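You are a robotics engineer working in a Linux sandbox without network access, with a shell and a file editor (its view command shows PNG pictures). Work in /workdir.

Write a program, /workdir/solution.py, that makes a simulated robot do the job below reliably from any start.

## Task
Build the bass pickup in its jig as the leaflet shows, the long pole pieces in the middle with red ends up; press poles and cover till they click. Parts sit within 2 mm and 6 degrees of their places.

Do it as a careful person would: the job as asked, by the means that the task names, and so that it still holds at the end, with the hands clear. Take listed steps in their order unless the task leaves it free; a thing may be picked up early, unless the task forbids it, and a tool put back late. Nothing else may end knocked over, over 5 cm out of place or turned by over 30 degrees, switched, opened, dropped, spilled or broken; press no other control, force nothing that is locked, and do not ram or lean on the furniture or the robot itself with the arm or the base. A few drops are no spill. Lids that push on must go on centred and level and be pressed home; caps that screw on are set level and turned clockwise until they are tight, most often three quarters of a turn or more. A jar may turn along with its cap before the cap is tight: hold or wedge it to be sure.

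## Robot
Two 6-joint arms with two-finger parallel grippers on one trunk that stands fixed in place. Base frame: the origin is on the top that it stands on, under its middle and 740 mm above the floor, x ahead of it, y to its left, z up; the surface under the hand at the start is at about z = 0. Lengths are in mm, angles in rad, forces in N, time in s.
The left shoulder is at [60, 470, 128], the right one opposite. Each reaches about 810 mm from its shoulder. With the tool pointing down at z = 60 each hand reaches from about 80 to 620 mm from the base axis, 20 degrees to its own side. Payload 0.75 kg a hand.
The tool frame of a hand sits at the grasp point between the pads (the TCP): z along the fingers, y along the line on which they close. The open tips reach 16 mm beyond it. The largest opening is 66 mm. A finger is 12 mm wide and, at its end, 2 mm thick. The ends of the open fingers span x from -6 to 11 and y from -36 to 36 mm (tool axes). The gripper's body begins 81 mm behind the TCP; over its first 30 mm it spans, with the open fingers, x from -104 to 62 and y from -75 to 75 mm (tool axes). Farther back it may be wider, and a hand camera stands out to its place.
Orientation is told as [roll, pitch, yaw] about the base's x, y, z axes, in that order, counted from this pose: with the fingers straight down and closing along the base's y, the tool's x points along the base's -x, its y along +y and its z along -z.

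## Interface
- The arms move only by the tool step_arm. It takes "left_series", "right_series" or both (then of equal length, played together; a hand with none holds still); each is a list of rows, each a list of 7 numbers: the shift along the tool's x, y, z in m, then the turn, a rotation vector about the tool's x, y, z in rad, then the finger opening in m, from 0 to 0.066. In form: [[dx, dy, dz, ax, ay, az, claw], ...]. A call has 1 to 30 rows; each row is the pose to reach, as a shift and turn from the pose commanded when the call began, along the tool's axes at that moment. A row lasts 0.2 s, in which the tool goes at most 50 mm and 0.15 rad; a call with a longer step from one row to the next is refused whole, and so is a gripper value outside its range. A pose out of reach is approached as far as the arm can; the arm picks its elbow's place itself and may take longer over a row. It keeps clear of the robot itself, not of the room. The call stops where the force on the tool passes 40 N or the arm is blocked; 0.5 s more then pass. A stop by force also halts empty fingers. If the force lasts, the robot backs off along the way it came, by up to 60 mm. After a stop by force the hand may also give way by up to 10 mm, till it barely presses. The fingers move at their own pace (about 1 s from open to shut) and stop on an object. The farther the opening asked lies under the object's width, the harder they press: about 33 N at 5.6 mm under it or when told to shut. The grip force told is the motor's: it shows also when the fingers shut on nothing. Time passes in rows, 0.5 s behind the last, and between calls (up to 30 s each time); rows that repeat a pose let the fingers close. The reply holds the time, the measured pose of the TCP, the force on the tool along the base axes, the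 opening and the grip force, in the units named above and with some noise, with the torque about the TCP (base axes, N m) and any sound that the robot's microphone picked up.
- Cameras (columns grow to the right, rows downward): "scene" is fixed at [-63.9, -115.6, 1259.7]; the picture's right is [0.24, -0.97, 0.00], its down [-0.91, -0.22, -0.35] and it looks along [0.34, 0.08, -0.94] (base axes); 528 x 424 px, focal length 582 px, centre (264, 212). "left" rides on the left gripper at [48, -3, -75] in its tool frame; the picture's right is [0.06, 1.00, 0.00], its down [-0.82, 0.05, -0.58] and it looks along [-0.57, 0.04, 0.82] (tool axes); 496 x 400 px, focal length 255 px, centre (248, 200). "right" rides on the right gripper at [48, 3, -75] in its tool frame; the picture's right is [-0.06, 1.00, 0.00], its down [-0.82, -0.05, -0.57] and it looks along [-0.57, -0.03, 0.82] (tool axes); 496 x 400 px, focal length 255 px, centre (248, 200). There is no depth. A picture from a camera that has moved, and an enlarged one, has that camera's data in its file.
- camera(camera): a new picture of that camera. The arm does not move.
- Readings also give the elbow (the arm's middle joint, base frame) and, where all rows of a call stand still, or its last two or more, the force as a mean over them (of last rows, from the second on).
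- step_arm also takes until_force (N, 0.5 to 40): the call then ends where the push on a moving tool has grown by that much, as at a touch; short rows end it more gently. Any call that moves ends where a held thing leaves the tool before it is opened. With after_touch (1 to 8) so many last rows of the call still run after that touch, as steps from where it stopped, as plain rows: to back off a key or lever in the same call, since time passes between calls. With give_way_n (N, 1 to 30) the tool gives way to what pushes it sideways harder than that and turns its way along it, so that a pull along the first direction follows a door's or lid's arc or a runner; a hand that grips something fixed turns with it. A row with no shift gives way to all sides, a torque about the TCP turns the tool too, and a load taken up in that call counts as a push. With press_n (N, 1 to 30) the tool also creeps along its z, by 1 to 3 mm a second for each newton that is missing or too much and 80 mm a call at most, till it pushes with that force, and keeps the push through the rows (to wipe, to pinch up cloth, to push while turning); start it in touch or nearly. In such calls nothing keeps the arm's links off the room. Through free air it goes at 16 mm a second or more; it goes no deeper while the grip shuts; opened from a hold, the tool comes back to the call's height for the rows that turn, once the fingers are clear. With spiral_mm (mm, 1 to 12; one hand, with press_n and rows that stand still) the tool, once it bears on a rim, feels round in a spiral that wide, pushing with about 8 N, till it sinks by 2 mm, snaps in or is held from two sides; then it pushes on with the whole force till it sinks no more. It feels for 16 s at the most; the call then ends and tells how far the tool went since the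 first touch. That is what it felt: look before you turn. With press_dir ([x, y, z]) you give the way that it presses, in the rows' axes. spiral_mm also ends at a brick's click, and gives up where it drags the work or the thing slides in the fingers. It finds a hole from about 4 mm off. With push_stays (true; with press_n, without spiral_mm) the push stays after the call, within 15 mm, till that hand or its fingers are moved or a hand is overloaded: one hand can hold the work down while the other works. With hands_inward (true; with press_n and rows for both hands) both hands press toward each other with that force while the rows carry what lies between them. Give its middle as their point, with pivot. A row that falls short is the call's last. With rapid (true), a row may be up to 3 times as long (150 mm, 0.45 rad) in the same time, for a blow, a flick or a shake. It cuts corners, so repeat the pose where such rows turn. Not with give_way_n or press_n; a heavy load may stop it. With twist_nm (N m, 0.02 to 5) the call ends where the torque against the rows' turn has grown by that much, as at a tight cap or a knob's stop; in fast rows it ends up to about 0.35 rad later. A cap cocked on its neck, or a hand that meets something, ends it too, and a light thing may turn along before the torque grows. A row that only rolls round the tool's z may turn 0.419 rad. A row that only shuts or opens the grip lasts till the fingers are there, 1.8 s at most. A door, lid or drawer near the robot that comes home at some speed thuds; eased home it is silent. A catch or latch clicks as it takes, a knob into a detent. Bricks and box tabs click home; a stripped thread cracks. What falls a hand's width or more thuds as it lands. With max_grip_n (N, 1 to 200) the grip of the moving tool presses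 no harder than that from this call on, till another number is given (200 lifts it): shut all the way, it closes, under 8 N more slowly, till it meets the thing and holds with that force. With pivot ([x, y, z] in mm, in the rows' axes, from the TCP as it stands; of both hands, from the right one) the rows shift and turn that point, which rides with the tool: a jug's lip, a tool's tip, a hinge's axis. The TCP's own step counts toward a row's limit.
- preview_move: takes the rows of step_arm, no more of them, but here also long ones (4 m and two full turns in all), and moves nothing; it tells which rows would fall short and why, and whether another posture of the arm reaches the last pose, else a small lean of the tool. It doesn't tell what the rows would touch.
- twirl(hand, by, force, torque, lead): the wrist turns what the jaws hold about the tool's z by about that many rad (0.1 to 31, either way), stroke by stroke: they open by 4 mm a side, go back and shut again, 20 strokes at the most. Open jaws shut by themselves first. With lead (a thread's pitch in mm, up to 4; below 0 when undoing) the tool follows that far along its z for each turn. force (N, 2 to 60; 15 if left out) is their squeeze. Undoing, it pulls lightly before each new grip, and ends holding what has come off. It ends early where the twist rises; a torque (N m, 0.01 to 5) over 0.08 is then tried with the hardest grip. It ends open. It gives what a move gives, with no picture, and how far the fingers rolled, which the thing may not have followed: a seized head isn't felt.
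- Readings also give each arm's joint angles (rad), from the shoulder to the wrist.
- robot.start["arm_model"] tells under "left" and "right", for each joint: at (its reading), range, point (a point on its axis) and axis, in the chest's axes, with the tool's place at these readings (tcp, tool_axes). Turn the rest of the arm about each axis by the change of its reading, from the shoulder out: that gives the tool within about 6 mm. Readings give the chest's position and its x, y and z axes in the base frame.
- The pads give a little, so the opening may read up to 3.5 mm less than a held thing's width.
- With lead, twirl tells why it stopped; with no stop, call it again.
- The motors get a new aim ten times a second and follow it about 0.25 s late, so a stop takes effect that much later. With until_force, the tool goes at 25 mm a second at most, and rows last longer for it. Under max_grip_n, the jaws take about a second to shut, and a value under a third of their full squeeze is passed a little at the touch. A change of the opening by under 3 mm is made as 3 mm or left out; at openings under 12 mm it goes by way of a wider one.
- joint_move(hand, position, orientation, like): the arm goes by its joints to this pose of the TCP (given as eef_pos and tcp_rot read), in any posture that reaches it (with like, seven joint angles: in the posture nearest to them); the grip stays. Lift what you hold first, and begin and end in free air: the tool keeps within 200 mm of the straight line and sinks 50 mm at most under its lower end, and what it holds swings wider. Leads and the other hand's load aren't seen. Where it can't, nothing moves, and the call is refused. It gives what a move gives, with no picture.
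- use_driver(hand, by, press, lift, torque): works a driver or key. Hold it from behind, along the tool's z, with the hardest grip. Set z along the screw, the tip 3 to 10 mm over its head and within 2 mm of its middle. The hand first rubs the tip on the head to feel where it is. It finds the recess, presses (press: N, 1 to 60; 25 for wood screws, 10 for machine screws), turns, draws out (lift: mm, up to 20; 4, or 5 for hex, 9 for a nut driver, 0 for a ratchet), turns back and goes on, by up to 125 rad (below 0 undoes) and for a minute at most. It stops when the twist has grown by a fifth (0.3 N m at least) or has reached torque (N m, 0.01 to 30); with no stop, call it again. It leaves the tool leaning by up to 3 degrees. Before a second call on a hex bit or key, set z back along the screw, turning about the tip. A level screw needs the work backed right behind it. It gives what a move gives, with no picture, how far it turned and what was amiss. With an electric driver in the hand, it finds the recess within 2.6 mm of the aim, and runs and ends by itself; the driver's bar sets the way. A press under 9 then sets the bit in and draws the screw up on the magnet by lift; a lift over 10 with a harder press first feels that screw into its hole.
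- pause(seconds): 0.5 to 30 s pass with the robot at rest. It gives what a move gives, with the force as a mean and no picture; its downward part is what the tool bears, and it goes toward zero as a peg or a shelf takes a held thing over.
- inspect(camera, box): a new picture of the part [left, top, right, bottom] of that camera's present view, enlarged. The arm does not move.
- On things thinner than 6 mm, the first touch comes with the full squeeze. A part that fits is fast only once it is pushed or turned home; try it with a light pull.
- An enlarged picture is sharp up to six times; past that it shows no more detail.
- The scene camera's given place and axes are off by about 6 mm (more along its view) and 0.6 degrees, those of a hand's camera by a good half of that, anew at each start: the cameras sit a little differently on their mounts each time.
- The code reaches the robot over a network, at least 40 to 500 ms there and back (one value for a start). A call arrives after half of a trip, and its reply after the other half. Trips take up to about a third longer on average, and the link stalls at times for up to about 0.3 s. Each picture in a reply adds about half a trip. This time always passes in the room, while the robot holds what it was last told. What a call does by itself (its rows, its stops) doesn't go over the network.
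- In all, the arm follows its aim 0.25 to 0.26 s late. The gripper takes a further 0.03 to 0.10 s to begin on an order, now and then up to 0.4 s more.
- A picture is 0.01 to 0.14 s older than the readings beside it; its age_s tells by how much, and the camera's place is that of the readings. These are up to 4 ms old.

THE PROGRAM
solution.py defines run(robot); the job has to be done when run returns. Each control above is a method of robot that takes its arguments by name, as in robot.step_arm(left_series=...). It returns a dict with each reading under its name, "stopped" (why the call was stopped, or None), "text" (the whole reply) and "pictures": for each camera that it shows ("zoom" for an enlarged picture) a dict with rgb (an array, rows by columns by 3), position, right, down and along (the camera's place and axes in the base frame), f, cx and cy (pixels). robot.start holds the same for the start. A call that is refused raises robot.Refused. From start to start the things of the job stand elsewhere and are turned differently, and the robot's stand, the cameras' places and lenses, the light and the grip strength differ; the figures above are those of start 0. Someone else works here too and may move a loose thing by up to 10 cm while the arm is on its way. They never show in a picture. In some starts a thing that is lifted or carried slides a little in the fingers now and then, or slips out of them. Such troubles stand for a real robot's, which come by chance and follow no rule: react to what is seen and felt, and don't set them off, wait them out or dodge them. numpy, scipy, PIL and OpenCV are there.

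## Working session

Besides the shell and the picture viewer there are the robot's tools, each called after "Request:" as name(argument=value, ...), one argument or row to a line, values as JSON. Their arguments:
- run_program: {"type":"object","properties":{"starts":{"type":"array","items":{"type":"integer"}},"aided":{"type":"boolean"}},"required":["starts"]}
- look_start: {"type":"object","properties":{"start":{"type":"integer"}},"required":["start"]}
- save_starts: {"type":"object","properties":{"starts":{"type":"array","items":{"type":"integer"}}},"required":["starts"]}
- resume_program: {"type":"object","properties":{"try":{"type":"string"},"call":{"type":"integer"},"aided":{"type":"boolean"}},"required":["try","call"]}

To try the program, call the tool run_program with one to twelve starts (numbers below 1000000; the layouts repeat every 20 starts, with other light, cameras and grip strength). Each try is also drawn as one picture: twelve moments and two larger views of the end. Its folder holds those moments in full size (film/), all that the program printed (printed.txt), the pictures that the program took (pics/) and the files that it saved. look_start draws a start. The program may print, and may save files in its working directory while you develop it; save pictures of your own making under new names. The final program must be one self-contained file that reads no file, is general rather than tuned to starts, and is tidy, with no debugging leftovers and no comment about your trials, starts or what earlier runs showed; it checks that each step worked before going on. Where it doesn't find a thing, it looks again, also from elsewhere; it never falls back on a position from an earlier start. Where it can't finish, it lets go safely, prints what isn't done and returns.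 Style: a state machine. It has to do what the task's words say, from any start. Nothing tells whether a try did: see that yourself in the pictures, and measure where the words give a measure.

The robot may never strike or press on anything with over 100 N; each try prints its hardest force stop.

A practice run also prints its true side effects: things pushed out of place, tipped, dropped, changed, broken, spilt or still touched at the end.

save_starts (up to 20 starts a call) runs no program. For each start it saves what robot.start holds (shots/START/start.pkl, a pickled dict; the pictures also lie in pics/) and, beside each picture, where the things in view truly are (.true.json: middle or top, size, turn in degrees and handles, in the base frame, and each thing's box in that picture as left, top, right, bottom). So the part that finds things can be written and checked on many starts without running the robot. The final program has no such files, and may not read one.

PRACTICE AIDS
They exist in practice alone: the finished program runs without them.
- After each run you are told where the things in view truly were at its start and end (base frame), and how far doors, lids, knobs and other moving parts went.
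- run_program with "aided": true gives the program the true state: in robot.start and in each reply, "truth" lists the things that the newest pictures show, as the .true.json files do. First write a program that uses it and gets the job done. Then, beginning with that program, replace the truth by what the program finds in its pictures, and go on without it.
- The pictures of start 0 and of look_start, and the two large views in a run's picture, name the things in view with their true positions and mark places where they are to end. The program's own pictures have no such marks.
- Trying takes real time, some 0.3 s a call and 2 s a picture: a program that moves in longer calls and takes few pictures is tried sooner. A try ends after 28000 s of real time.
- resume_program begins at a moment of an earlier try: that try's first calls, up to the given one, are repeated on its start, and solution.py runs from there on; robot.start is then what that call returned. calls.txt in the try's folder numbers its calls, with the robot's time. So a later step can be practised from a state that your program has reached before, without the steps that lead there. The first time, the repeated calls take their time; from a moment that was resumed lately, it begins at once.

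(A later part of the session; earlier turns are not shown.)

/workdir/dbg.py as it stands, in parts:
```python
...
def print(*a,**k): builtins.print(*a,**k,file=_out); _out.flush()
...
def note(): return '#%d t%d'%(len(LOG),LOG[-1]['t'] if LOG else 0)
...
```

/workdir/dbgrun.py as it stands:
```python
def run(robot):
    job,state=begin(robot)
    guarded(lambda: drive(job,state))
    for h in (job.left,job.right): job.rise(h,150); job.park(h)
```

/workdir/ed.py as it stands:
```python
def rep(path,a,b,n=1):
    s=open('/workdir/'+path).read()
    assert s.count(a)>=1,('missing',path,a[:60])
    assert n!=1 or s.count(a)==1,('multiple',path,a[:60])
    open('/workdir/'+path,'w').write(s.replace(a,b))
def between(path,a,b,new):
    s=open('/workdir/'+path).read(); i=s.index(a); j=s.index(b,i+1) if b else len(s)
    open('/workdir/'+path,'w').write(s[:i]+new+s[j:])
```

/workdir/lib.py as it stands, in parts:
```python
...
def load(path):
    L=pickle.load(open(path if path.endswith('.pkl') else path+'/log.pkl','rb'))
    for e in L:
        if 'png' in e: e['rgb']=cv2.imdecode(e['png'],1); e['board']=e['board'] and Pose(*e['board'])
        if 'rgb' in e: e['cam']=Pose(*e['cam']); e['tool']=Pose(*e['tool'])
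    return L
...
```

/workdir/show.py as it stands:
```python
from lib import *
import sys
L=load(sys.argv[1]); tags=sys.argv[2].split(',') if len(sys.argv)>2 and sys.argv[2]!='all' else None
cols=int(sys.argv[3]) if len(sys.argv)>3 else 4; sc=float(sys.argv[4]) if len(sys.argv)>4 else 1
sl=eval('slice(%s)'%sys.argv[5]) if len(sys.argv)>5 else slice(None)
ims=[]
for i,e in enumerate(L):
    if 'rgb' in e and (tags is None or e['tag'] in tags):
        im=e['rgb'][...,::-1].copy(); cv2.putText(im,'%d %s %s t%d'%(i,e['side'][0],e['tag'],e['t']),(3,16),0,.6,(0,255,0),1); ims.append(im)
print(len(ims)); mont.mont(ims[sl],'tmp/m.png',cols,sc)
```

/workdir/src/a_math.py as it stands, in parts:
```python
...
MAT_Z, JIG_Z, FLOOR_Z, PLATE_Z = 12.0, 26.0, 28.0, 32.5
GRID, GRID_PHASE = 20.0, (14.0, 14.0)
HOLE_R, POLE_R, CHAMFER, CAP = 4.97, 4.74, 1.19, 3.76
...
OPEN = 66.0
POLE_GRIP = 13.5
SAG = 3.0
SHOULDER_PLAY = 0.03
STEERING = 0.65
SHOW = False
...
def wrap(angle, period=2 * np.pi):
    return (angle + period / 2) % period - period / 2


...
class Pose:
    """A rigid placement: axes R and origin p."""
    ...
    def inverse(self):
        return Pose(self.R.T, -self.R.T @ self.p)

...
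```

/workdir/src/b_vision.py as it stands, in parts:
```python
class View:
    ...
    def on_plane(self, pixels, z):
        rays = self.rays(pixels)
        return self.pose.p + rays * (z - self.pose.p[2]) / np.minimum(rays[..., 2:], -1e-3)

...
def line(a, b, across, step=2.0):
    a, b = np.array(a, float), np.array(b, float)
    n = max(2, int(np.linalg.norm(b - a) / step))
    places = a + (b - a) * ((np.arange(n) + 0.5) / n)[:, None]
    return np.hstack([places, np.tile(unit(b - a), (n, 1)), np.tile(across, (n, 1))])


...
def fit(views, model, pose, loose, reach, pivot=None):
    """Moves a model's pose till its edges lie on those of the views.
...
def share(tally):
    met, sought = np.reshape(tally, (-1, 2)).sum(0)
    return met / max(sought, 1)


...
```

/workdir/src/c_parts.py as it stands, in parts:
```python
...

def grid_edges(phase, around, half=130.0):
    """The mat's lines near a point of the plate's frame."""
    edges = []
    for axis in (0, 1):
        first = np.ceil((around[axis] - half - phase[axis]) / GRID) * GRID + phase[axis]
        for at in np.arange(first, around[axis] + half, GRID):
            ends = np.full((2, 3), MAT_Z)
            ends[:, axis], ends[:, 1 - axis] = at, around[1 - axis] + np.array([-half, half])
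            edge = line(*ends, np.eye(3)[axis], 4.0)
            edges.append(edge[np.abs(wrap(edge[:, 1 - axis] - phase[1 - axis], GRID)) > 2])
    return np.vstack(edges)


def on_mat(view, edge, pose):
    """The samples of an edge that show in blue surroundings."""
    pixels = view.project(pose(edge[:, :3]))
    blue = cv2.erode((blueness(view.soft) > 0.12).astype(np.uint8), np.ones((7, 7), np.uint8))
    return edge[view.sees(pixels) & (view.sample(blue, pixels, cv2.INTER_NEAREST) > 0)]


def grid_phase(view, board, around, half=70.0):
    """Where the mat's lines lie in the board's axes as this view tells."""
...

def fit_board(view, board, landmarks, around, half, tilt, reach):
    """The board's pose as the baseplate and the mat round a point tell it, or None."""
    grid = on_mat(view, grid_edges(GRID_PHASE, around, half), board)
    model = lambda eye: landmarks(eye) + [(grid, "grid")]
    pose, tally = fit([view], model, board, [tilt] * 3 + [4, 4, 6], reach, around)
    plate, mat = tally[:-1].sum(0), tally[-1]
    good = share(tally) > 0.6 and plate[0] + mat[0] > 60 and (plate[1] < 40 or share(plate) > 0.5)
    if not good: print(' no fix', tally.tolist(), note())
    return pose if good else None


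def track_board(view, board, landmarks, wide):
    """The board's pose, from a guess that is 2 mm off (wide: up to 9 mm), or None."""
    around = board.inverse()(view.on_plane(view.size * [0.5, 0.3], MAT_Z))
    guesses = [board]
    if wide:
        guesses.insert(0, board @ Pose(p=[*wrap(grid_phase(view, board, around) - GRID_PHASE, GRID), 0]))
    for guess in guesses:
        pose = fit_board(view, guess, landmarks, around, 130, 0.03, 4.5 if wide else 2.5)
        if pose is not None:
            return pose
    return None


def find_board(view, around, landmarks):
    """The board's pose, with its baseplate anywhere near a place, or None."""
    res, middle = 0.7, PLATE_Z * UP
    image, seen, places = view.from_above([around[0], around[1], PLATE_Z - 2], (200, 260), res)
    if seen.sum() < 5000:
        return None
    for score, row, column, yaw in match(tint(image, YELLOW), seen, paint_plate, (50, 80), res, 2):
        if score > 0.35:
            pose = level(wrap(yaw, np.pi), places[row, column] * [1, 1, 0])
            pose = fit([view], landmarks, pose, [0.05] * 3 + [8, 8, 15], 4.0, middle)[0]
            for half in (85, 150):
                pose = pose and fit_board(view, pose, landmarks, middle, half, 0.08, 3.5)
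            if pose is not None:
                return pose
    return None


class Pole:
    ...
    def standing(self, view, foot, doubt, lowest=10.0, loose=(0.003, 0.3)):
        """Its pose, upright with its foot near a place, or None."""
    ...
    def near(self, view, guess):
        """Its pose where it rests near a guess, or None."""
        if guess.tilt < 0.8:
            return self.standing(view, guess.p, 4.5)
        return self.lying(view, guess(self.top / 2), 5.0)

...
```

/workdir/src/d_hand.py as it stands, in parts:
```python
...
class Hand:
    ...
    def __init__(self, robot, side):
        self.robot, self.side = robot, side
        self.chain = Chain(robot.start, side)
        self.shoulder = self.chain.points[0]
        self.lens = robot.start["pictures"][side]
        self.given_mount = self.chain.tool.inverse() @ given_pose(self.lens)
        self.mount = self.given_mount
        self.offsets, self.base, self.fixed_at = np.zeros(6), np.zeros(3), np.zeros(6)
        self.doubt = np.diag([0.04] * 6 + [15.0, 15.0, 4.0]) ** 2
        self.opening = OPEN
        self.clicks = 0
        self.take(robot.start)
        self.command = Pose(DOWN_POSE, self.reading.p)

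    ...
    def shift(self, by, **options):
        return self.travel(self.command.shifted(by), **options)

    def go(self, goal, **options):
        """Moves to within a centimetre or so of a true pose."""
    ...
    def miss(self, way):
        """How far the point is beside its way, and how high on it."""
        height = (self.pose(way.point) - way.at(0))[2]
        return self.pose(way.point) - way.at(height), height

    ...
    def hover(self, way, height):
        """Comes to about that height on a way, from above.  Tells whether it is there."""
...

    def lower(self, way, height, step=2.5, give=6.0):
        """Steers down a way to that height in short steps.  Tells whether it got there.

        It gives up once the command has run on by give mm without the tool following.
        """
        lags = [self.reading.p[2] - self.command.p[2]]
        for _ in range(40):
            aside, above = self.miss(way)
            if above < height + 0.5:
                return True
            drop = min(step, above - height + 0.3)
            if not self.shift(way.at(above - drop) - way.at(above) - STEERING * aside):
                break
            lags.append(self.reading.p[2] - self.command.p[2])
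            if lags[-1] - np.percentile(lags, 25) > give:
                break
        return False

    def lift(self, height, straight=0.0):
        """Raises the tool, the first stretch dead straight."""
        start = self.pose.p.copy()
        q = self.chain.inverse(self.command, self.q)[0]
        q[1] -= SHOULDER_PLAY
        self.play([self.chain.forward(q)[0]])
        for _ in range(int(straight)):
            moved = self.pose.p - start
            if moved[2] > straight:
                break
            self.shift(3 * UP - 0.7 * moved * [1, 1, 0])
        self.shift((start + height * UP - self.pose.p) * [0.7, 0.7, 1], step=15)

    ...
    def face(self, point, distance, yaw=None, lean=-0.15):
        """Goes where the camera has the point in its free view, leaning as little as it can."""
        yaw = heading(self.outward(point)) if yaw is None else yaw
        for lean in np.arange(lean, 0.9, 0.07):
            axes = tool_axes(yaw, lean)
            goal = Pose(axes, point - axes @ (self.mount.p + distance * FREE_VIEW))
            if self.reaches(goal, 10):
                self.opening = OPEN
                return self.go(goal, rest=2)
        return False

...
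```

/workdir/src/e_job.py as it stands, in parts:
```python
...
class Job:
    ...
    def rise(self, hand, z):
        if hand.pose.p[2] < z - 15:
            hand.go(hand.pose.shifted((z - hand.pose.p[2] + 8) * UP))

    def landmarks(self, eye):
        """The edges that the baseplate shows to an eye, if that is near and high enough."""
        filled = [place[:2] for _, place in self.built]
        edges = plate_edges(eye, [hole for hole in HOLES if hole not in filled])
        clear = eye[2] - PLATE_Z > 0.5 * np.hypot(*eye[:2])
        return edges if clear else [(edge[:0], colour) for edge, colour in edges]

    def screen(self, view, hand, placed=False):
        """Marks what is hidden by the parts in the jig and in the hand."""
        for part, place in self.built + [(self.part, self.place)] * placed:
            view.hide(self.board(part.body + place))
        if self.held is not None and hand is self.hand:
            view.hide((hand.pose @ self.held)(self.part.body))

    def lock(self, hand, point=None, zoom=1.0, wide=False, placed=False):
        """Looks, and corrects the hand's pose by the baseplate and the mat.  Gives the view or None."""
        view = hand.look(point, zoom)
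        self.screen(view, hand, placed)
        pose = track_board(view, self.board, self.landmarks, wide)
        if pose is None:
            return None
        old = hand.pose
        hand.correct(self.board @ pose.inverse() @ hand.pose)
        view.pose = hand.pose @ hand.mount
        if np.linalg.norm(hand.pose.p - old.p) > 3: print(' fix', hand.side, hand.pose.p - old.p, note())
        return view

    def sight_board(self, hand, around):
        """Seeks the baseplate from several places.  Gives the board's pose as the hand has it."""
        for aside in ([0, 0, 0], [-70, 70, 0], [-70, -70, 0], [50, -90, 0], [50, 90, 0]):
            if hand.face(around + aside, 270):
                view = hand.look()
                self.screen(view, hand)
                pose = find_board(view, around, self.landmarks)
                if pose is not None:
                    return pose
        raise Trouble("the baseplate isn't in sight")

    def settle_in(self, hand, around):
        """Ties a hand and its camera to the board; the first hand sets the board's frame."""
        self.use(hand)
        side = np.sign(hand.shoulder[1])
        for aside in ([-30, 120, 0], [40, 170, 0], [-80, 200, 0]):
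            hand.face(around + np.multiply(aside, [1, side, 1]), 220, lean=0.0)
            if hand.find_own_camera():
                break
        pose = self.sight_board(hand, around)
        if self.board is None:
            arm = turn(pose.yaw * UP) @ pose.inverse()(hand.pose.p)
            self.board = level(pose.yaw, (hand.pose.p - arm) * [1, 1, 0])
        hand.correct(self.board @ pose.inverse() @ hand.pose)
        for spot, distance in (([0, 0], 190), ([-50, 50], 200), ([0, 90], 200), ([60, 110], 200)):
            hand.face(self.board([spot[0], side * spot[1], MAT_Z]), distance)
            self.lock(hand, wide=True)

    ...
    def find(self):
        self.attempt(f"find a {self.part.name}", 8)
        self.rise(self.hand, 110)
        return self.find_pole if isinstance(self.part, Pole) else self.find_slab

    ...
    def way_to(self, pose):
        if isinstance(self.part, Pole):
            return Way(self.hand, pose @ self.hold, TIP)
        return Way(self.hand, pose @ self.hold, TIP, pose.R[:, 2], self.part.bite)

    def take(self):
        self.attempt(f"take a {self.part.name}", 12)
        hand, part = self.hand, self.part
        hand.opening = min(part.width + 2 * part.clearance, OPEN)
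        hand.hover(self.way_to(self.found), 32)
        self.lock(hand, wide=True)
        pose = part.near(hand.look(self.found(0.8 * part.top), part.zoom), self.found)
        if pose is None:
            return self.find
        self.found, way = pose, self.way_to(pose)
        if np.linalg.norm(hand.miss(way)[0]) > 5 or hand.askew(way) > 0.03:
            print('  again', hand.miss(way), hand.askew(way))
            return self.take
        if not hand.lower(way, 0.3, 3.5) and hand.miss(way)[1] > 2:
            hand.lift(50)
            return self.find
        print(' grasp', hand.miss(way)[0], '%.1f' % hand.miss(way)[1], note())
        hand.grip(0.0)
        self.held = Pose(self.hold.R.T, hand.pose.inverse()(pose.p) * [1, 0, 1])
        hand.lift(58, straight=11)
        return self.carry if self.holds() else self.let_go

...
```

```bash
cd /workdir; for d in runs/018_*; do echo $d; cat $d/dbg.txt | cut -c1-200 | head -24; echo; done
```

```text
runs/018_start0
PART 0 long pole #12 t32
 hold left cost 6.3 lean 0.42 [ 0.   0.  13.5] at [ 34.99 172.99  12.07] tilt 0.1
 hold left cost 6.5 lean 0.42 [ 0.   0.  13.5] at [ 35.01 172.9   12.04] tilt 0.1
 hold left cost 6.2 lean 0.42 [ 0.   0.  13.5] at [ 35.02 173.05  12.09] tilt 0.1
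 hold left cost 6.3 lean 0.42 [ 0.   0.  13.5] at [ 35.02 172.94  12.07] tilt 0.1
 hold left cost 6.3 lean 0.42 [ 0.   0.  13.5] at [ 35.01 173.02  12.08] tilt 0.1
 hold left cost 6.2 lean 0.42 [ 0.   0.  13.5] at [ 35.06 173.06  12.08] tilt 0.1
 hold left cost 6.3 lean 0.42 [ 0.   0.  13.5] at [ 35.05 172.96  12.07] tilt 0.1
 hold left cost 6.3 lean 0.42 [ 0.   0.  13.5] at [ 35.05 173.06  12.07] tilt 0.1
TROUBLE too many tries to find a long pole ['find'] #44 t171

runs/018_start10
PART 0 long pole #12 t30
 hold left cost 5.5 lean 0.40 [ 0.   0.  13.5] at [ 35.25 172.95  12.13] tilt 0.1
 hold left cost 5.7 lean 0.40 [ 0.   0.  13.5] at [ 35.14 172.99  12.11] tilt 0.1
 no fix [[0, 0], [0, 0], [61, 138]] #19 t56
 hold left cost 5.8 lean 0.40 [ 0.   0.  13.5] at [ 35.2  173.03  12.09] tilt 0.1
 no fix [[0, 0], [0, 0], [60, 142]] #23 t72
 hold left cost 5.6 lean 0.40 [ 0.   0.  13.5] at [ 35.28 172.82  12.12] tilt 0.0
 fix left [ -2.99 -18.44  -1.43] #27 t87
  standing tally [[3, 20], [1, 16], [0, 24], [0, 28], [0, 0]] #28 t87
 fix left [ 2.18 -2.06  1.16] #29 t90
 hold left cost 5.6 lean 0.40 [ 0.   0.  13.5] at [ -9.54 194.72  12.09] tilt 0.1
 fix left [-2.07  2.77 -1.57] #31 t97
 grasp [-0.16 -0.46  0.  ] -0.1 #32 t97
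  slid [-0.65  0.44  1.06] -0.1 #33 t116
 hover [ 1.04 -1.56  0.  ] 24.5 askew 0.012 #35 t121
 aim [-0.38 -0.18] 2.2 askew 0.018 in 3.6/4 4.9/7 CLICK [-0.2  -0.38] #37 t123
 placed [-0.09 -0.88 -0.17] tilt 0.3 #39 t140
PART 1 long pole #39 t140
 no fix [[41, 64], [0, 24], [142, 306]] #40 t143
 hold left cost 6.1 lean 0.40 [ 0.   0.  13.5] at [ 35.35 153.03  12.03] tilt 0.1
 no fix [[0, 0], [0, 0], [64, 140]] #42 t150
 hold left cost 6.2 lean 0.40 [ 0.   0.  13.5] at [ 35.31 152.96  12.02] tilt 0.1
 no fix [[0, 0], [0, 0], [62, 139]] #46 t166
 hold left cost 6.1 lean 0.40 [ 0.   0.  13.5] at [ 35.27 153.01  12.04] tilt 0.1

runs/018_start3
PART 0 long pole #12 t36
 hold left cost 5.2 lean 0.38 [ 0.   0.  13.5] at [ 35.09 172.99  12.1 ] tilt 0.1
 hold left cost 5.3 lean 0.38 [ 0.   0.  13.5] at [ 35.03 173.05  12.07] tilt 0.1
 no fix [[0, 0], [0, 0], [74, 184]] #19 t71
 hold left cost 5.2 lean 0.38 [ 0.   0.  13.5] at [ 35.09 172.93  12.09] tilt 0.1
 hold left cost 5.2 lean 0.38 [ 0.   0.  13.5] at [ 35.11 172.97  12.09] tilt 0.1
 no fix [[0, 0], [0, 0], [80, 181]] #27 t114
 hold left cost 5.2 lean 0.38 [ 0.   0.  13.5] at [ 35.09 172.93  12.1 ] tilt 0.1
 hold left cost 5.2 lean 0.38 [ 0.   0.  13.5] at [ 35.09 172.97  12.1 ] tilt 0.1
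 hold left cost 5.4 lean 0.38 [ 0.   0.  13.5] at [ 35.11 172.93  12.06] tilt 0.1
 no fix [[0, 0], [0, 0], [76, 186]] #39 t184
 hold left cost 5.3 lean 0.38 [ 0.   0.  13.5] at [ 35.11 173.02  12.09] tilt 0.1
TROUBLE too many tries to find a long pole ['find'] #44 t206
```

```bash
cd /workdir; cat > mv.py <<'P'
import pickle,sys,numpy as np
np.set_printoptions(precision=1,suppress=True,linewidth=190)
M=pickle.load(open(sys.argv[1]+'/moves.pkl','rb')); a,b=float(sys.argv[2]),float(sys.argv[3])
for m in M:
    if a<=m['t']<=b:
        R,p=m['pose']; print('%s %s t%.1f n%d'%(m['tag'][:6],m['side'][0],m['t'],m['n']),'cmd',m['cmd'],'rd-cmd',m['read']-m['cmd'],'tip',p+R@[2.6,0,16],'q-c',(m['q']-m['c'])*1000,'f',m['f'].round(0),'g%.1f'%m['gap'])
P
python3 mv.py runs/018_start0 32 56; python3 show.py runs/018_start10 take 4 0.8 0,12
```

```text
locate l t32.2 n5 cmd [408.1  52.8 135.6] rd-cmd [ -2.    0.7 -12.7] tip [402.9  52.9 106.9] q-c [ 3.3 20.1  6.4 -3.7  3.6 -1.3] f [ 13. -18.   5.] g66.1
find_p l t34.6 n6 cmd [383.  109.3 174.1] rd-cmd [  0.6  -2.6 -13.1] tip [378.  108.1 145.1] q-c [  1.4  38.6 -19.7   2.8  13.1  -1.1] f [ 15. -18.   3.] g66.1
take l t37.6 n8 cmd [390.8 119.6 105.3] rd-cmd [ -1.6   0.7 -12.1] tip [389.1 113.1  80.2] q-c [ 3.1 28.7 -7.9 -9.6 14.6  9.2] f [ 12. -10.  -0.] g25.9
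take l t38.5 n1 cmd [389.7 120.   98.7] rd-cmd [-1.3  0.8 -9.5] tip [388.5 113.5  76.2] q-c [ 1.3 21.8 -4.8 -5.2 10.3  7.8] f [11. -9. -0.] g25.9
take l t39.5 n1 cmd [387.1 120.9  87.9] rd-cmd [ -1.    1.6 -11.3] tip [386.7 115.1  63.6] q-c [-0.3 28.1 -9.5 -8.3 17.   8.3] f [13. -9. -2.] g25.9
take l t40.4 n1 cmd [385.7 120.7  83.9] rd-cmd [ 0.2  2.5 -9.3] tip [386.6 115.8  61.6] q-c [ -3.9  24.5 -10.3  -7.4  18.5   7.5] f [12. -9. -0.] g25.9
take l t41.3 n1 cmd [384.  120.1  79.9] rd-cmd [-0.2  2.9 -8. ] tip [384.6 115.5  58.9] q-c [-3.9 19.6 -6.9 -7.  17.1  7.7] f [11. -9. -0.] g25.9
take l t42.2 n1 cmd [383.9 119.7  78.3] rd-cmd [-0.5  3.1 -7.3] tip [384.3 115.3  58. ] q-c [-3.4 16.7 -5.2 -8.8 16.3  9.7] f [11. -8.  0.] g25.9
take l t43.8 n1 cmd [383.9 119.8  74.8] rd-cmd [-0.3  2.3 -4.3] tip [383.5 114.8  56.5] q-c [-3.  11.9 -7.6 -7.2 18.3  9.3] f [ 9. -6.  1.] g25.9
take l t44.7 n1 cmd [383.8 120.1  71.3] rd-cmd [ 0.2  1.8 -2.3] tip [384.  114.6  55. ] q-c [-2.5  8.5 -8.8 -8.4 17.3 10. ] f [ 6. -4.  2.] g25.9
take l t45.6 n1 cmd [383.1 120.6  67.8] rd-cmd [-0.4  1.8 -1.4] tip [382.8 115.1  52.4] q-c [-1.6  4.4 -5.2 -8.  14.6 10.8] f [ 6. -5.  3.] g25.9
take l t46.5 n1 cmd [382.9 120.9  64.3] rd-cmd [-0.3  1.4  1. ] tip [382.8 114.9  51.3] q-c [-1.8 -0.1 -6.1 -6.5 16.   8.4] f [ 4. -3.  4.] g25.9
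take l t47.4 n1 cmd [382.5 121.4  60.8] rd-cmd [-0.6  1.7  1.4] tip [382.2 115.7  48.2] q-c [-1.6 -3.8 -1.1 -5.8 11.2  7.8] f [ 3. -4.  4.] g25.9
take l t48.2 n1 cmd [382.1 121.5  57.3] rd-cmd [-0.4  1.5  3.7] tip [382.1 115.7  47. ] q-c [-1.2 -7.9 -3.1 -8.6 14.2 10. ] f [ 4. -2.  4.] g25.9
take l t49.1 n1 cmd [383.5 120.2  71.4] rd-cmd [ -1.8   2.5 -10.6] tip [382.1 115.4  46.8] q-c [-0.2 22.3 -2.7 -9.7 11.8 10.7] f [ 9. -6. -2.] g25.9
take l t50.6 n4 cmd [383.5 120.4 121.7] rd-cmd [ -3.5   3.5 -15.5] tip [379.5 116.2  92.3] q-c [ 0.5 21.6 14.9 -4.2  1.   3.1] f [-0.  0. -7.] g25.9
find_p l t53.4 n10 cmd [383.1 109.3 174.8] rd-cmd [-0.7  1.5  1. ] tip [376.8 111.9 159.1] q-c [-2.9  1.  -4.6  4.7 12.3 -1.2] f [-12.  16.  -7.] g66.1
27
```

View /workdir/tmp/m.png

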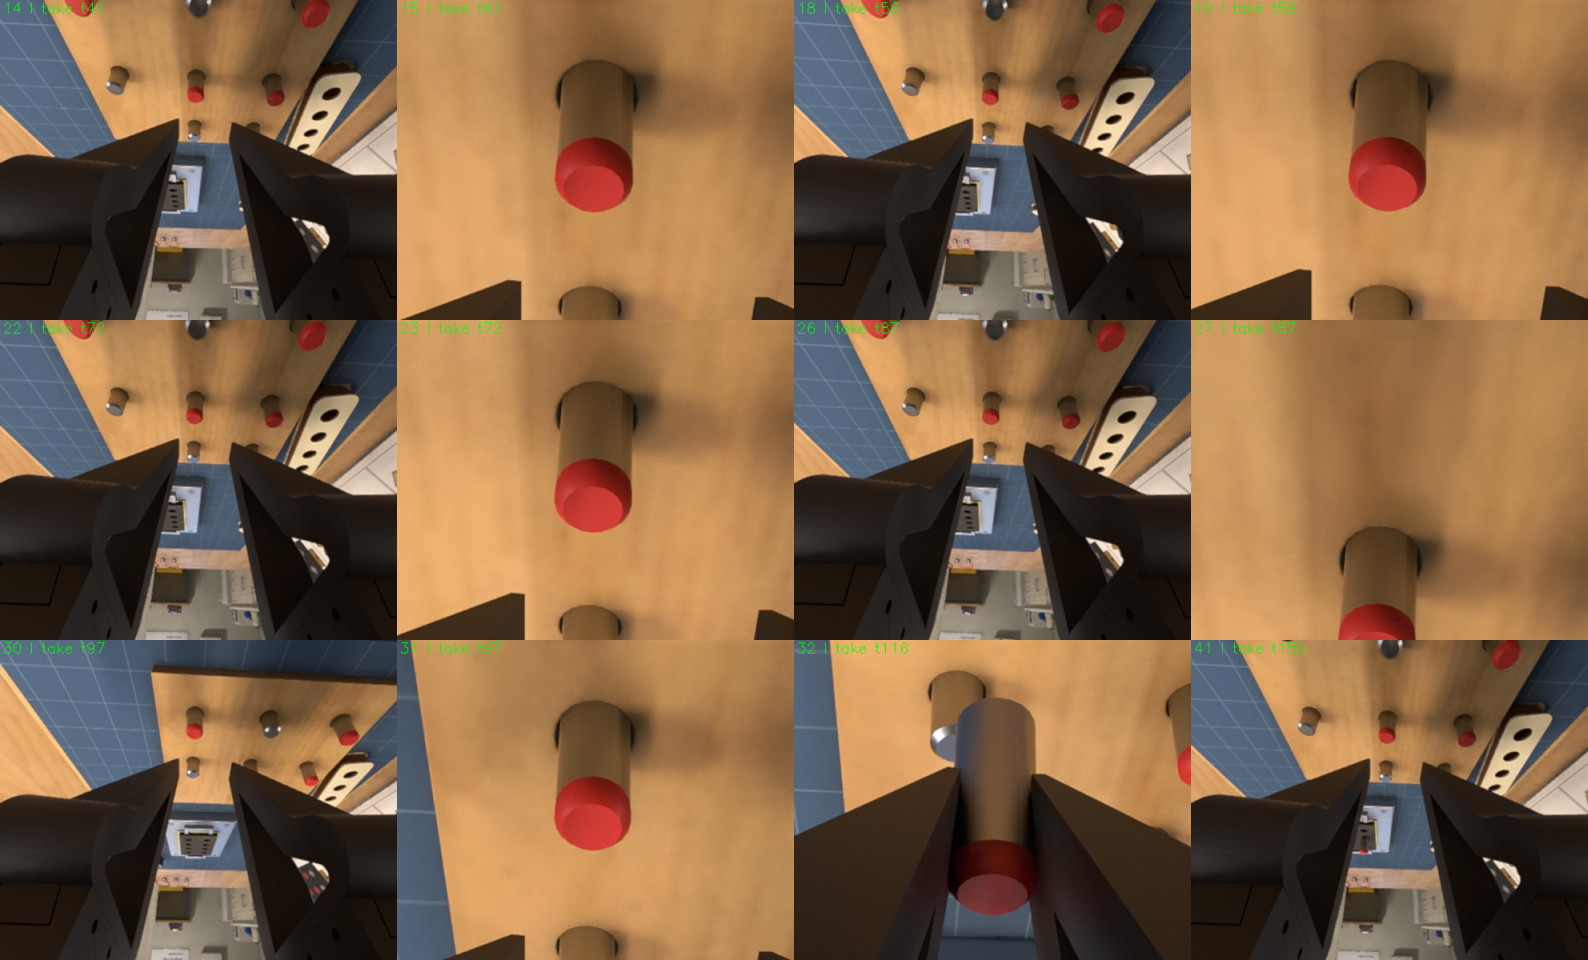

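```bash
cd /workdir; python3 - <<'P'
from ed import *
between('src/d_hand.py','    def lower(','    def lift(','''    def lower(self, way, height, step=2.5, give=None):
        """Steers down a way to that height in short steps.  Tells whether it got there.

        It gives up where the tool stays behind its command: by more than it ever does in
        free air or, in a descent that is already steady, by give mm more than at first.
        """
        lags, behind = [self.reading.p[2] - self.command.p[2]], 0.0
        aside, above = self.miss(way)
        for _ in range(40):
            if above < height + 0.5:
                return True
            if lags[-1] > (FREE_LAG if give is None else np.percentile(lags, 25) + give):
                break
            drop = min(step + (0.7 * behind if above > 8 else 0), above - height + 0.3)
            if not self.shift(way.at(above - drop) - way.at(above) - STEERING * aside):
                break
            aim, (aside, above) = above - drop, self.miss(way)
            behind = max(above - aim, 0.0)
            lags.append(self.reading.p[2] - self.command.p[2])
        return False

''')
rep('src/a_math.py','SAG = 3.0\n','SAG = 3.0\nFREE_LAG = 15.0\n')
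rep('src/d_hand.py','''                self.opening = OPEN
                return self.go(goal, rest=2)''','''                return self.go(goal, rest=2)''')
between('src/c_parts.py','def grid_edges(','def on_mat(','''def grid_lines(axis, around, half):
    """The mat's lines that cross one axis of the plate's frame, near a point."""
    edges = []
    first = np.ceil((around[axis] - half - GRID_PHASE) / GRID) * GRID + GRID_PHASE
    for at in np.arange(first, around[axis] + half, GRID):
        ends = np.full((2, 3), MAT_Z)
        ends[:, axis], ends[:, 1 - axis] = at, around[1 - axis] + np.array([-half, half])
        edge = line(*ends, np.eye(3)[axis], 4.0)
        edges.append(edge[np.abs(wrap(edge[:, 1 - axis] - GRID_PHASE, GRID)) > 2])
    return np.vstack(edges)


''')
rep('src/a_math.py','20.0, (14.0, 14.0)','20.0, 14.0')
between('src/c_parts.py','def fit_board(','def find_board(','''def fit_board(view, board, landmarks, around, half, tilt, reach):
    """The board's pose as the baseplate and the mat round a point tell it, or None."""
    grid = [(on_mat(view, grid_lines(axis, around, half), board), "grid") for axis in (0, 1)]
    pose, tally = fit([view], lambda eye: landmarks(eye) + grid, board, [tilt] * 3 + [4, 4, 6], reach, around)
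    plate = tally[:-2].sum(0)
    both_ways = all(share([plate, lines]) > 0.5 and plate[0] + lines[0] > 24 for lines in tally[-2:])
    good = both_ways and share(tally) > 0.6 and (plate[1] < 40 or share(plate) > 0.5)
    if SHOW or not good: print(' no fix', tally.tolist(), note())
    return pose if good else None


def track_board(view, board, landmarks):
    """The board's pose, from a guess that is off by less than half a square of the mat, or None."""
    around = board.inverse()(view.on_plane(view.size * [0.5, 0.3], MAT_Z))
    pose = fit_board(view, board, landmarks, around, 130, 0.03, 3.0)
    if pose is None:
        guess = board @ Pose(p=[*wrap(grid_phase(view, board, around) - GRID_PHASE, GRID), 0])
        pose = fit_board(view, guess, landmarks, around, 130, 0.03, 4.5)
    close = pose is not None and np.abs(board.inverse()(pose(around)) - around)[:2].max() < GRID / 2
    return pose if close else None


''')
rep('src/e_job.py',', wide=False, placed',', placed')
rep('src/e_job.py','self.landmarks, wide)','self.landmarks)')
rep('src/e_job.py',', wide=True','',0)
rep('src/e_job.py','''        hand.hover(self.way_to(self.found), 32)
        self.lock(hand)
''','''        hand.hover(self.way_to(self.found), 32)
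''')
rep('src/c_parts.py','return self.standing(view, guess.p, 4.5)','return self.standing(view, guess.p, 6.0, loose=(0.003, 3.0))')
rep('src/e_job.py','''        self.rise(self.hand, 110)
''','''        self.left.opening = self.right.opening = OPEN
        self.rise(self.hand, 110)
''')
P
./build.sh dbg.py dbgrun.py; python3 mv.py runs/018_start10 116 141 | cut -c1-170
```

```text
take l t116.0 n3 cmd [342.2 162.6 115.3] rd-cmd [ -2.8   4.2 -11.5] tip [343.8 142.9  82.6] q-c [-4.7 18.3 11.1 -0.8  6.8 -3.9] f [ 0.  0. -9.] g8.2
carry l t118.5 n8 cmd [369.2 -47.7 132.2] rd-cmd [-1.3  4.4  1. ] tip [363.7 -65.7 109.4] q-c [ -1.9 -16.4  24.1  -1.9  -2.   -5.4] f [-13.  18.  -5.] g8.2
carry l t119.5 n2 cmd [367.3 -50.3 112.2] rd-cmd [1.3 2.2 7.8] tip [364.1 -70.8  96.2] q-c [ -2.3 -11.7  -5.3  -7.4  12.8   2.8] f [ 4. -4.  6.] g8.2
carry l t120.3 n1 cmd [363.7 -46.8  97.4] rd-cmd [0.8 1.6 2.2] tip [359.6 -67.7  75.8] q-c [-1.6 -0.6 -8.6 -6.6 15.   5.8] f [ 5. -7.  4.] g8.2
carry l t121.1 n1 cmd [363.1 -45.8  94.7] rd-cmd [ 0.9  1.7 -0.6] tip [359.1 -66.5  70.4] q-c [-1.6  3.5 -7.3 -7.  12.9  4.8] f [ 7. -8.  6.] g8.2
insert l t122.3 n1 cmd [361.9 -44.5  92.2] rd-cmd [ 0.6  2.3 -4.6] tip [358.2 -64.9  64.5] q-c [-1.7  8.6 -4.4 -7.1 11.9  4.9] f [  8. -11.   4.] g8.2
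insert l t123.2 n1 cmd [361.  -44.4  89.7] rd-cmd [ 1.   2.6 -4.9] tip [357.7 -64.4  61.7] q-c [-2.8 10.4 -7.1 -7.1 15.6  3.4] f [  9. -11.   3.] g8.2
insert l t124.4 n1 cmd [360.  -44.   87.2] rd-cmd [ 1.1  2.6 -6. ] tip [356.9 -63.6  58.6] q-c [-2.7 11.1 -4.6 -7.3 11.8  4.7] f [  9. -11.   3.] g8.2
insert l t125.2 n1 cmd [359.2 -44.1  84.7] rd-cmd [ 1.3  3.4 -6.7] tip [356.3 -62.9  55.4] q-c [-4.   9.8  0.  -6.3  9.   2.1] f [  9. -11.   2.] g8.2
insert l t126.0 n1 cmd [358.3 -44.4  82.2] rd-cmd [ 0.6  2.7 -5.9] tip [354.6 -63.8  53.7] q-c [-2.3 10.2 -3.4 -6.8 12.   2.9] f [  8. -11.   3.] g8.2
insert l t126.8 n1 cmd [358.3 -43.9  79.7] rd-cmd [ 0.2  2.8 -5.9] tip [354.2 -63.2  51.2] q-c [-1.8  8.9 -1.  -6.8 10.8  3.2] f [  8. -10.   3.] g8.2
insert l t127.7 n1 cmd [358.3 -43.6  77.2] rd-cmd [ 0.3  2.4 -4.1] tip [354.3 -63.5  50.5] q-c [-1.9  6.2 -1.2 -5.4  9.9  2.9] f [  7. -10.   3.] g8.2
insert l t128.4 n1 cmd [358.3 -43.2  75.4] rd-cmd [ 0.1  2.3 -4.1] tip [354.1 -63.1  48.7] q-c [-1.1  7.2 -3.8 -7.5 12.6  5.3] f [  7. -10.   3.] g8.2
insert l t129.3 n1 cmd [358.3 -42.9  73.9] rd-cmd [-0.5  2.4 -5. ] tip [353.5 -62.7  46.3] q-c [-0.3  6.6  0.5 -7.1  8.9  4.9] f [  8. -10.   3.] g8.2
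insert l t130.1 n1 cmd [358.7 -42.9  72.4] rd-cmd [-0.9  2.3 -3.6] tip [353.4 -62.9  46.2] q-c [-0.   4.   0.9 -5.8  9.6  4. ] f [ 5. -7.  3.] g8.2
insert l t130.9 n1 cmd [359.1 -42.7  70.9] rd-cmd [-1.1  1.8 -2.1] tip [353.6 -63.2  46.2] q-c [ 0.8  3.4 -3.3 -7.2 13.9  6.8] f [ 4. -7.  3.] g8.2
insert l t131.7 n1 cmd [359.4 -42.3  69.4] rd-cmd [-1.3  1.4 -1.3] tip [353.7 -63.2  45.5] q-c [ 1.4  1.3 -1.4 -6.3 11.   4.9] f [ 6. -9.  4.] g8.2
insert l t132.5 n1 cmd [359.6 -41.9  67.9] rd-cmd [-1.1  1.1 -0.5] tip [354.1 -63.2  44.8] q-c [ 1.5  0.5 -2.2 -6.3 10.2  3.6] f [ 5. -7.  4.] g8.2
insert l t133.3 n1 cmd [359.6 -41.5  66.4] rd-cmd [-1.4  1.2 -0.9] tip [353.8 -62.7  42.9] q-c [ 1.8  0.2 -0.2 -6.1  8.5  3.4] f [ 6. -8.  4.] g8.2
insert l t134.2 n1 cmd [359.2 -40.9  64.4] rd-cmd [-0.9  0.5 -0.2] tip [353.8 -62.9  41.6] q-c [ 1.6  1.4 -4.3 -5.2  9.8  3.2] f [  7. -10.   7.] g8.2
insert l t135.0 n1 cmd [359.4 -41.2  65.6] rd-cmd [-1.1  0.8 -1.3] tip [353.8 -62.9  41.7] q-c [ 0.8  0.6  1.7 -1.2  4.3 -1.2] f [ 4. -7.  3.] g8.2
insert l t136.2 n2 cmd [359.4 -41.2  65.6] rd-cmd [-0.9  1.3 -1.6] tip [354.1 -62.4  41.4] q-c [ 1.2  1.1  0.5 -6.1  6.8  1.4] f [ 1. -2.  1.] g19.1
insert l t137.0 n1 cmd [360.4 -42.5  83.3] rd-cmd [ -3.    3.4 -19.6] tip [353.  -61.4  41.1] q-c [ 1.2 30.4  1.8 -4.9 12.2  1.7] f [ 1. -2. -5.] g19.1
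insert l t137.8 n1 cmd [361.1 -43.2  86.3] rd-cmd [ -3.5   4.  -21. ] tip [353.2 -61.5  42.7] q-c [ 1.2 28.4 10.4 -2.2  5.5 -2.6] f [-4.  3. -8.] g19.1
insert l t138.6 n1 cmd [361.7 -43.7  89.3] rd-cmd [ -3.9   4.  -20.9] tip [353.4 -62.   45.8] q-c [ 1.5 27.3 12.1 -1.5  5.6 -4.7] f [-3.  4. -7.] g19.1
insert l t139.4 n1 cmd [362.1 -43.9  92.3] rd-cmd [ -3.6   3.4 -20.6] tip [354.1 -62.8  49.1] q-c [ 1.7 29.   7.9 -2.1  7.9 -3.5] f [-3.  4. -6.] g19.1
insert l t140.6 n3 cmd [362.  -43.6 129.6] rd-cmd [ -3.3   2.9 -25.7] tip [354.9 -62.6  81.3] q-c [ 1.7 34.3 13.9 -0.6  4.  -4.4] f [-2.  1. -8.] g19.1
```

Request:
run_program(
  starts=[0,10],
)

```text
start 0: the program ran to its end; ended at 208 s after 242 calls; force stops 0; side effects: pickup pole is still touched; picture: runs/019_start0/film.png
truly, at the start (base frame, mm): pickup coil middle [393.0, -140.0, 18.0], turned -3.0 degrees; pickup coil middle [486.0, -223.0, 18.0], turned -98.0 degrees; short pole piece middle [380.0, 165.0, 23.0], turned -90.0 degrees; long pole piece middle [425.0, 165.0, 25.0], turned -90.0 degrees; long pole piece middle [335.0, 165.0, 25.0], turned -90.0 degrees; short pole piece middle [380.0, 81.0, 23.0], turned -90.0 degrees; short pole piece middle [425.0, 81.0, 23.0], turned -90.0 degrees; long pole piece middle [380.0, 123.0, 25.0], turned -90.0 degrees; long pole piece middle [425.0, 123.0, 25.0], turned -90.0 degrees; short pole piece middle [335.0, 123.0, 23.0], turned -90.0 degrees; pickup cover middle [211.0, -132.0, 18.0], turned -89.0 degrees; pickup baseplate middle [345.0, -50.0, 29.0], turned -90.0 degrees; pickup project board middle [365.0, -50.0, 16.0], turned -90.0 degrees; pickup leaflet middle [636.0, -56.0, 133.0], turned -88.0 degrees; tour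 t-shirt middle [364.0, 436.0, 35.0], its own corners (two of the hem, then the upper outer ends) [[388.0, 376.0, 1.0], [341.0, 427.0, 1.0], [375.0, 542.0, 1.0], [403.0, 460.0, 1.0]], the middle of its top edge [386.0, 452.0, 77.0], 17% lying open
truly, at the end (base frame, mm): pickup coil middle [393.0, -140.0, 18.0], turned -3.0 degrees; pickup coil middle [486.0, -223.0, 18.0], turned -98.0 degrees; long pole piece middle [292.0, 334.0, 223.0], turned -31.0 degrees; pickup cover middle [210.0, -132.0, 18.0], turned -89.0 degrees; tour t-shirt middle [364.0, 436.0, 35.0], its own corners (two of the hem, then the upper outer ends) [[388.0, 376.0, 1.0], [341.0, 427.0, 1.0], [375.0, 542.0, 1.0], [403.0, 460.0, 1.0]], the middle of its top edge [386.0, 452.0, 77.0], 17% lying open; orange patch plug middle [292.0, -489.0, 7.0], turned 172.0 degrees; red patch plug middle [253.0, -489.0, 7.0], turned 8.0 degrees; orange patch plug middle [328.0, -489.0, 7.0], turned 11.0 degrees; red patch plug middle [217.0, -489.0, 7.0], turned 155.0 degrees; pickup baseplate middle [344.0, -49.0, 29.0], turned -90.0 degrees; orange patch lead middle [310.0, -600.0, 3.0]; red patch lead middle [235.0, -600.0, 3.0]; pickup project board middle [365.0, -50.0, 16.0], turned -90.0 degrees

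start 10: the program ran to its end; ended at 408 s after 495 calls; force stops 0; side effects: pickup pole is still touched; picture: runs/019_start10/film.png
truly, at the start (base frame, mm): pickup coil middle [487.0, -133.0, 18.0], turned 127.0 degrees; pickup coil middle [468.0, 90.0, 18.0], turned 100.0 degrees; short pole piece middle [380.0, 165.0, 23.0], turned -90.0 degrees; long pole piece middle [425.0, 165.0, 25.0], turned -90.0 degrees; long pole piece middle [335.0, 165.0, 25.0], turned -90.0 degrees; short pole piece middle [380.0, 81.0, 23.0], turned -90.0 degrees; short pole piece middle [425.0, 81.0, 23.0], turned -90.0 degrees; long pole piece middle [380.0, 123.0, 25.0], turned -90.0 degrees; long pole piece middle [425.0, 123.0, 25.0], turned -90.0 degrees; short pole piece middle [335.0, 123.0, 23.0], turned -90.0 degrees; pickup cover middle [228.0, -174.0, 22.0], turned -169.0 degrees; pickup baseplate middle [345.0, -50.0, 29.0], turned -90.0 degrees; pickup project board middle [365.0, -50.0, 16.0], turned -90.0 degrees; pickup leaflet middle [635.0, -50.0, 133.0], turned -90.0 degrees; tour t-shirt middle [364.0, 436.0, 35.0], its own corners (two of the hem, then the upper outer ends) [[388.0, 376.0, 1.0], [341.0, 427.0, 1.0], [375.0, 542.0, 1.0], [403.0, 460.0, 1.0]], the middle of its top edge [386.0, 452.0, 77.0], 17% lying open; orange patch plug middle [328.0, -489.0, 7.0], turned 11.0 degrees
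truly, at the end (base frame, mm): pickup coil middle [486.0, -131.0, 18.0], turned 127.0 degrees; pickup coil middle [466.0, 92.0, 18.0], turned 100.0 degrees; long pole piece middle [330.0, -38.0, 41.0], turned -89.0 degrees; long pole piece middle [331.0, -57.0, 41.0], turned -66.0 degrees; long pole piece middle [356.0, -57.0, 41.0], turned -89.0 degrees; long pole piece middle [355.0, -38.0, 41.0], turned -89.0 degrees; short pole piece middle [271.0, 336.0, 213.0], turned -6.0 degrees; pickup cover middle [227.0, -173.0, 22.0], turned -169.0 degrees; orange patch plug middle [292.0, -489.0, 7.0], turned 172.0 degrees; orange patch plug middle [328.0, -489.0, 7.0], turned 11.0 degrees; red patch plug middle [253.0, -489.0, 7.0], turned 8.0 degrees; red patch plug middle [217.0, -489.0, 7.0], turned 155.0 degrees; pickup baseplate middle [343.0, -48.0, 29.0], turned -90.0 degrees; orange patch lead middle [310.0, -600.0, 3.0]; red patch lead middle [235.0, -600.0, 3.0]; pickup project board middle [364.0, -48.0, 16.0], turned -90.0 degrees
```

```bash
cd /workdir; for d in runs/019_*; do echo $d; cat $d/dbg.txt | grep -v ' hold ' | cut -c1-200 | head -70; echo; done
```

```text
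runs/019_start0
PART 0 long pole #12 t31
 grasp [-0.31 -0.07  0.  ] 0.6 #15 t46
 hover [ 2.25 -1.12  0.  ] 20.0 askew 0.021 #18 t69
 hover [ 2.39 -1.33  0.  ] 19.6 askew 0.020 #20 t73
 hover [ 2.92 -1.55  0.  ] 24.6 askew 0.023 #22 t77
 hover [3.58 0.39 0.  ] 23.8 askew 0.025 #24 t80
 hover [ 3.05 -1.36  0.  ] 21.7 askew 0.020 #26 t84
 aim [-0.85  0.05] 2.7 askew 0.033 in 2.5/-2 2.7/2 4.1/3 4.2/3 4.2/4 4.2/6 4.1/6 4.1/6 4.2/7 silent [-0.03 -0.08] #28 t86
  standing tally [[5, 15], [1, 15], [1, 15], [7, 11], [0, 0]] #29 t105
  standing tally [[1, 16], [9, 16], [4, 16], [6, 11], [0, 0]] #29 t105
 MISS #29 t105
 hover [ 2.29 -2.14  0.  ] 24.3 askew 0.020 #32 t111
 hover [ 4.68 -1.25  0.  ] 22.2 askew 0.020 #34 t114
 hover [ 2.56 -1.43  0.  ] 20.3 askew 0.023 #36 t118
 hover [ 4.33 -0.87  0.  ] 22.0 askew 0.021 #38 t121
 hover [ 3.22 -1.13  0.  ] 18.6 askew 0.024 #40 t125
 hover [ 3.09 -0.17  0.  ] 21.1 askew 0.026 #42 t128
 hover [3.25 0.56 0.  ] 19.4 askew 0.033 #44 t132
 hover [ 3.39 -1.56  0.  ] 23.4 askew 0.018 #46 t135
 hover [ 4.87 -0.98  0.  ] 24.1 askew 0.018 #48 t139
 hover [ 2.27 -2.13  0.  ] 24.2 askew 0.016 #50 t142
 aim [-0.28 -0.12] 1.4 askew 0.035 in 0.8/0 3.6/-0 4.3/1 4.3/2 4.3/3 4.3/4 4.4/5 4.4/6 4.3/6 silent [-0.3   0.07] #52 t145
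  standing tally [[14, 20], [3, 16], [0, 16], [0, 0], [0, 0]] #53 t161
 placed [-0.97  1.16  4.38] tilt 1.1 #53 t161
 MISS #53 t161
 hover [4.37 0.52 0.  ] 18.4 askew 0.029 #56 t166
 hover [ 2.6  -0.98  0.  ] 23.4 askew 0.019 #58 t170
 aim [-0.46  0.38] 0.4 askew 0.035 in 0.1/-0 2.2/0 3.8/1 4.3/2 4.3/1 4.3/3 4.3/2 4.3/5 4.6/4 silent [-0.14 -0.68] #60 t173
  standing tally [[12, 19], [2, 16], [0, 16], [0, 0], [0, 0]] #61 t189
 placed [-1.14  1.83  4.76] tilt 1.9 #61 t189
 MISS #61 t189
  slid [-0.78  0.09  0.34] -2.3 #62 t191
 hover [ 2.7  -1.58  0.  ] 21.3 askew 0.026 #64 t194
 hover [ 3.99 -1.29  0.  ] 17.5 askew 0.032 #66 t198
 hover [ 2.08 -2.4   0.  ] 21.6 askew 0.025 #68 t202
TROUBLE too many tries to carry a long pole ['carry'] #68 t202

runs/019_start10
PART 0 long pole #12 t30
 grasp [-0.1 -0.4  0. ] 0.2 #15 t41
 hover [ 0.21 -0.95  0.  ] 25.1 askew 0.020 #18 t62
 aim [-0.6  -0.24] 1.8 askew 0.026 in 2.2/2 3.3/3 4.1/9 4.1/9 4.1/10 4.1/11 4.1/10 4.2/12 4.2/12 silent [ 0.59 -1.09] #20 t66
 placed [-0.76  0.58  1.59] tilt 1.0 #21 t82
 placed [-0.38  0.78  1.1 ] tilt 0.2 #23 t89
2.5/-0(0.0,-0.3) 0.5/5(-0.3,-0.6) 0.4/4(-0.4,-0.8) 0.4/5(-0.7,-0.8) 0.3/6(-1.1,-0.3) 0.2/7(-1.0,0.1) 0.2/7(-0.9,0.0) 0.1/7(-0.5,0.3) 0.1/8(-0.5,0.3) 0.0/9(-0.4,0.1) 0.0/10(-0.1,0.3) -0.1/11(-0.4,1.1) 
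 placed [-0.27  0.86  0.14] tilt 0.5 #26 t116
PART 1 long pole #26 t116
  again (array([-3.18,  1.9 ,  0.  ]), 31.287241166923916) 0.0300097566351014
 grasp [-0.63 -0.25  0.  ] -0.3 #30 t133
  held tally [[20, 20], [16, 16], [11, 16], [11, 13], [13, 24]] #31 t149
 hover [-0.77 -1.57  0.  ] 23.0 askew 0.031 #33 t154
 hover [ 3.4 -1.1  0. ] 21.3 askew 0.022 #35 t157
 hover [ 2.22 -1.97  0.  ] 21.8 askew 0.019 #37 t160
 aim [-0.58  0.17] 2.1 askew 0.022 in 3.2/0 4.0/2 4.2/4 4.2/4 5.0/4 CLICK [ 0.07 -0.37] #39 t162
 placed [-0.06  1.23  0.72] tilt 0.6 #41 t182
PART 2 long pole #41 t182
 grasp [0.07 0.04 0.  ] 0.7 #44 t193
 hover [-0.98 -1.26  0.  ] 25.2 askew 0.023 #47 t216
 hover [ 0.94 -1.45  0.  ] 22.9 askew 0.015 #49 t219
 aim [0.09 0.95] 2.9 askew 0.028  MISS #51 t222
 hover [ 0.92 -0.62  0.  ] 25.5 askew 0.011 #54 t230
 aim [-0.28 -0.04] 1.7 askew 0.016 in 3.1/4 4.3/8 4.4/10 4.5/12 4.6/11 5.6/10 CLICK [ 0.15 -1.12] #56 t234
 placed [-0.34  0.94  0.34] tilt 0.4 #58 t256
PART 3 long pole #58 t256
 grasp [ 0.8  -0.27  0.  ] 0.0 #61 t267
  slid [-0.54  0.33  0.34] 0.8 #62 t284
 hover [-1.77  0.36  0.  ] 25.5 askew 0.025 #64 t290
 hover [ 0.88 -1.59  0.  ] 25.2 askew 0.010 #66 t294
 aim [-0.36 -0.15] 2.9 askew 0.018 in 3.2/4 4.8/6 CLICK [-0.1  -0.52] #68 t297
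 placed [-0.02  1.14  0.9 ] tilt 0.7 #70 t317
PART 4 short pole #70 t317
 no fix [[20, 59], [15, 15], [159, 177], [150, 151]] #71 t320
 grasp [-0.05 -0.41  0.  ] 0.2 #73 t329
  slid [-1.63  0.28  1.02] -3.6 #74 t346
 hover [-1.   -0.75  0.  ] 26.4 askew 0.011 #76 t353
 aim [0.32 0.29] 1.8 askew 0.016 in 0.2/2 1.1/1 3.0/2 3.0/3 3.1/3 3.1/3 3.2/4 3.2/4 3.1/6 silent [0.2  0.49] #78 t356
  standing tally [[13, 20], [0, 16], [0, 18], [0, 0], [0, 0]] #79 t372
  standing tally [[19, 19], [0, 16], [14, 17], [0, 0], [0, 0]] #79 t372
 MISS #79 t372
  slid [-1.27  0.19  0.53] -3.8 #80 t374
 hover [-0.09 -1.55  0.  ] 26.3 askew 0.008 #82 t379
 aim [0.15 0.17] 2.9 askew 0.013 in 0.5/1 2.5/1 3.0/3 3.1/2 3.1/3 3.1/3 3.4/5 3.4/6 3.4/6 silent [0.17 0.03] #84 t384
  standing tally [[1, 19], [8, 16], [2, 20], [0, 0], [0, 0]] #85 t400
  standing tally [[12, 20], [0, 16], [0, 18], [0, 0], [0, 0]] #85 t400
 MISS #85 t400
  slid [-1.24  0.03  0.28] -3.8 #86 t402
TROUBLE the part is lost ['let_go'] #86 t402
```

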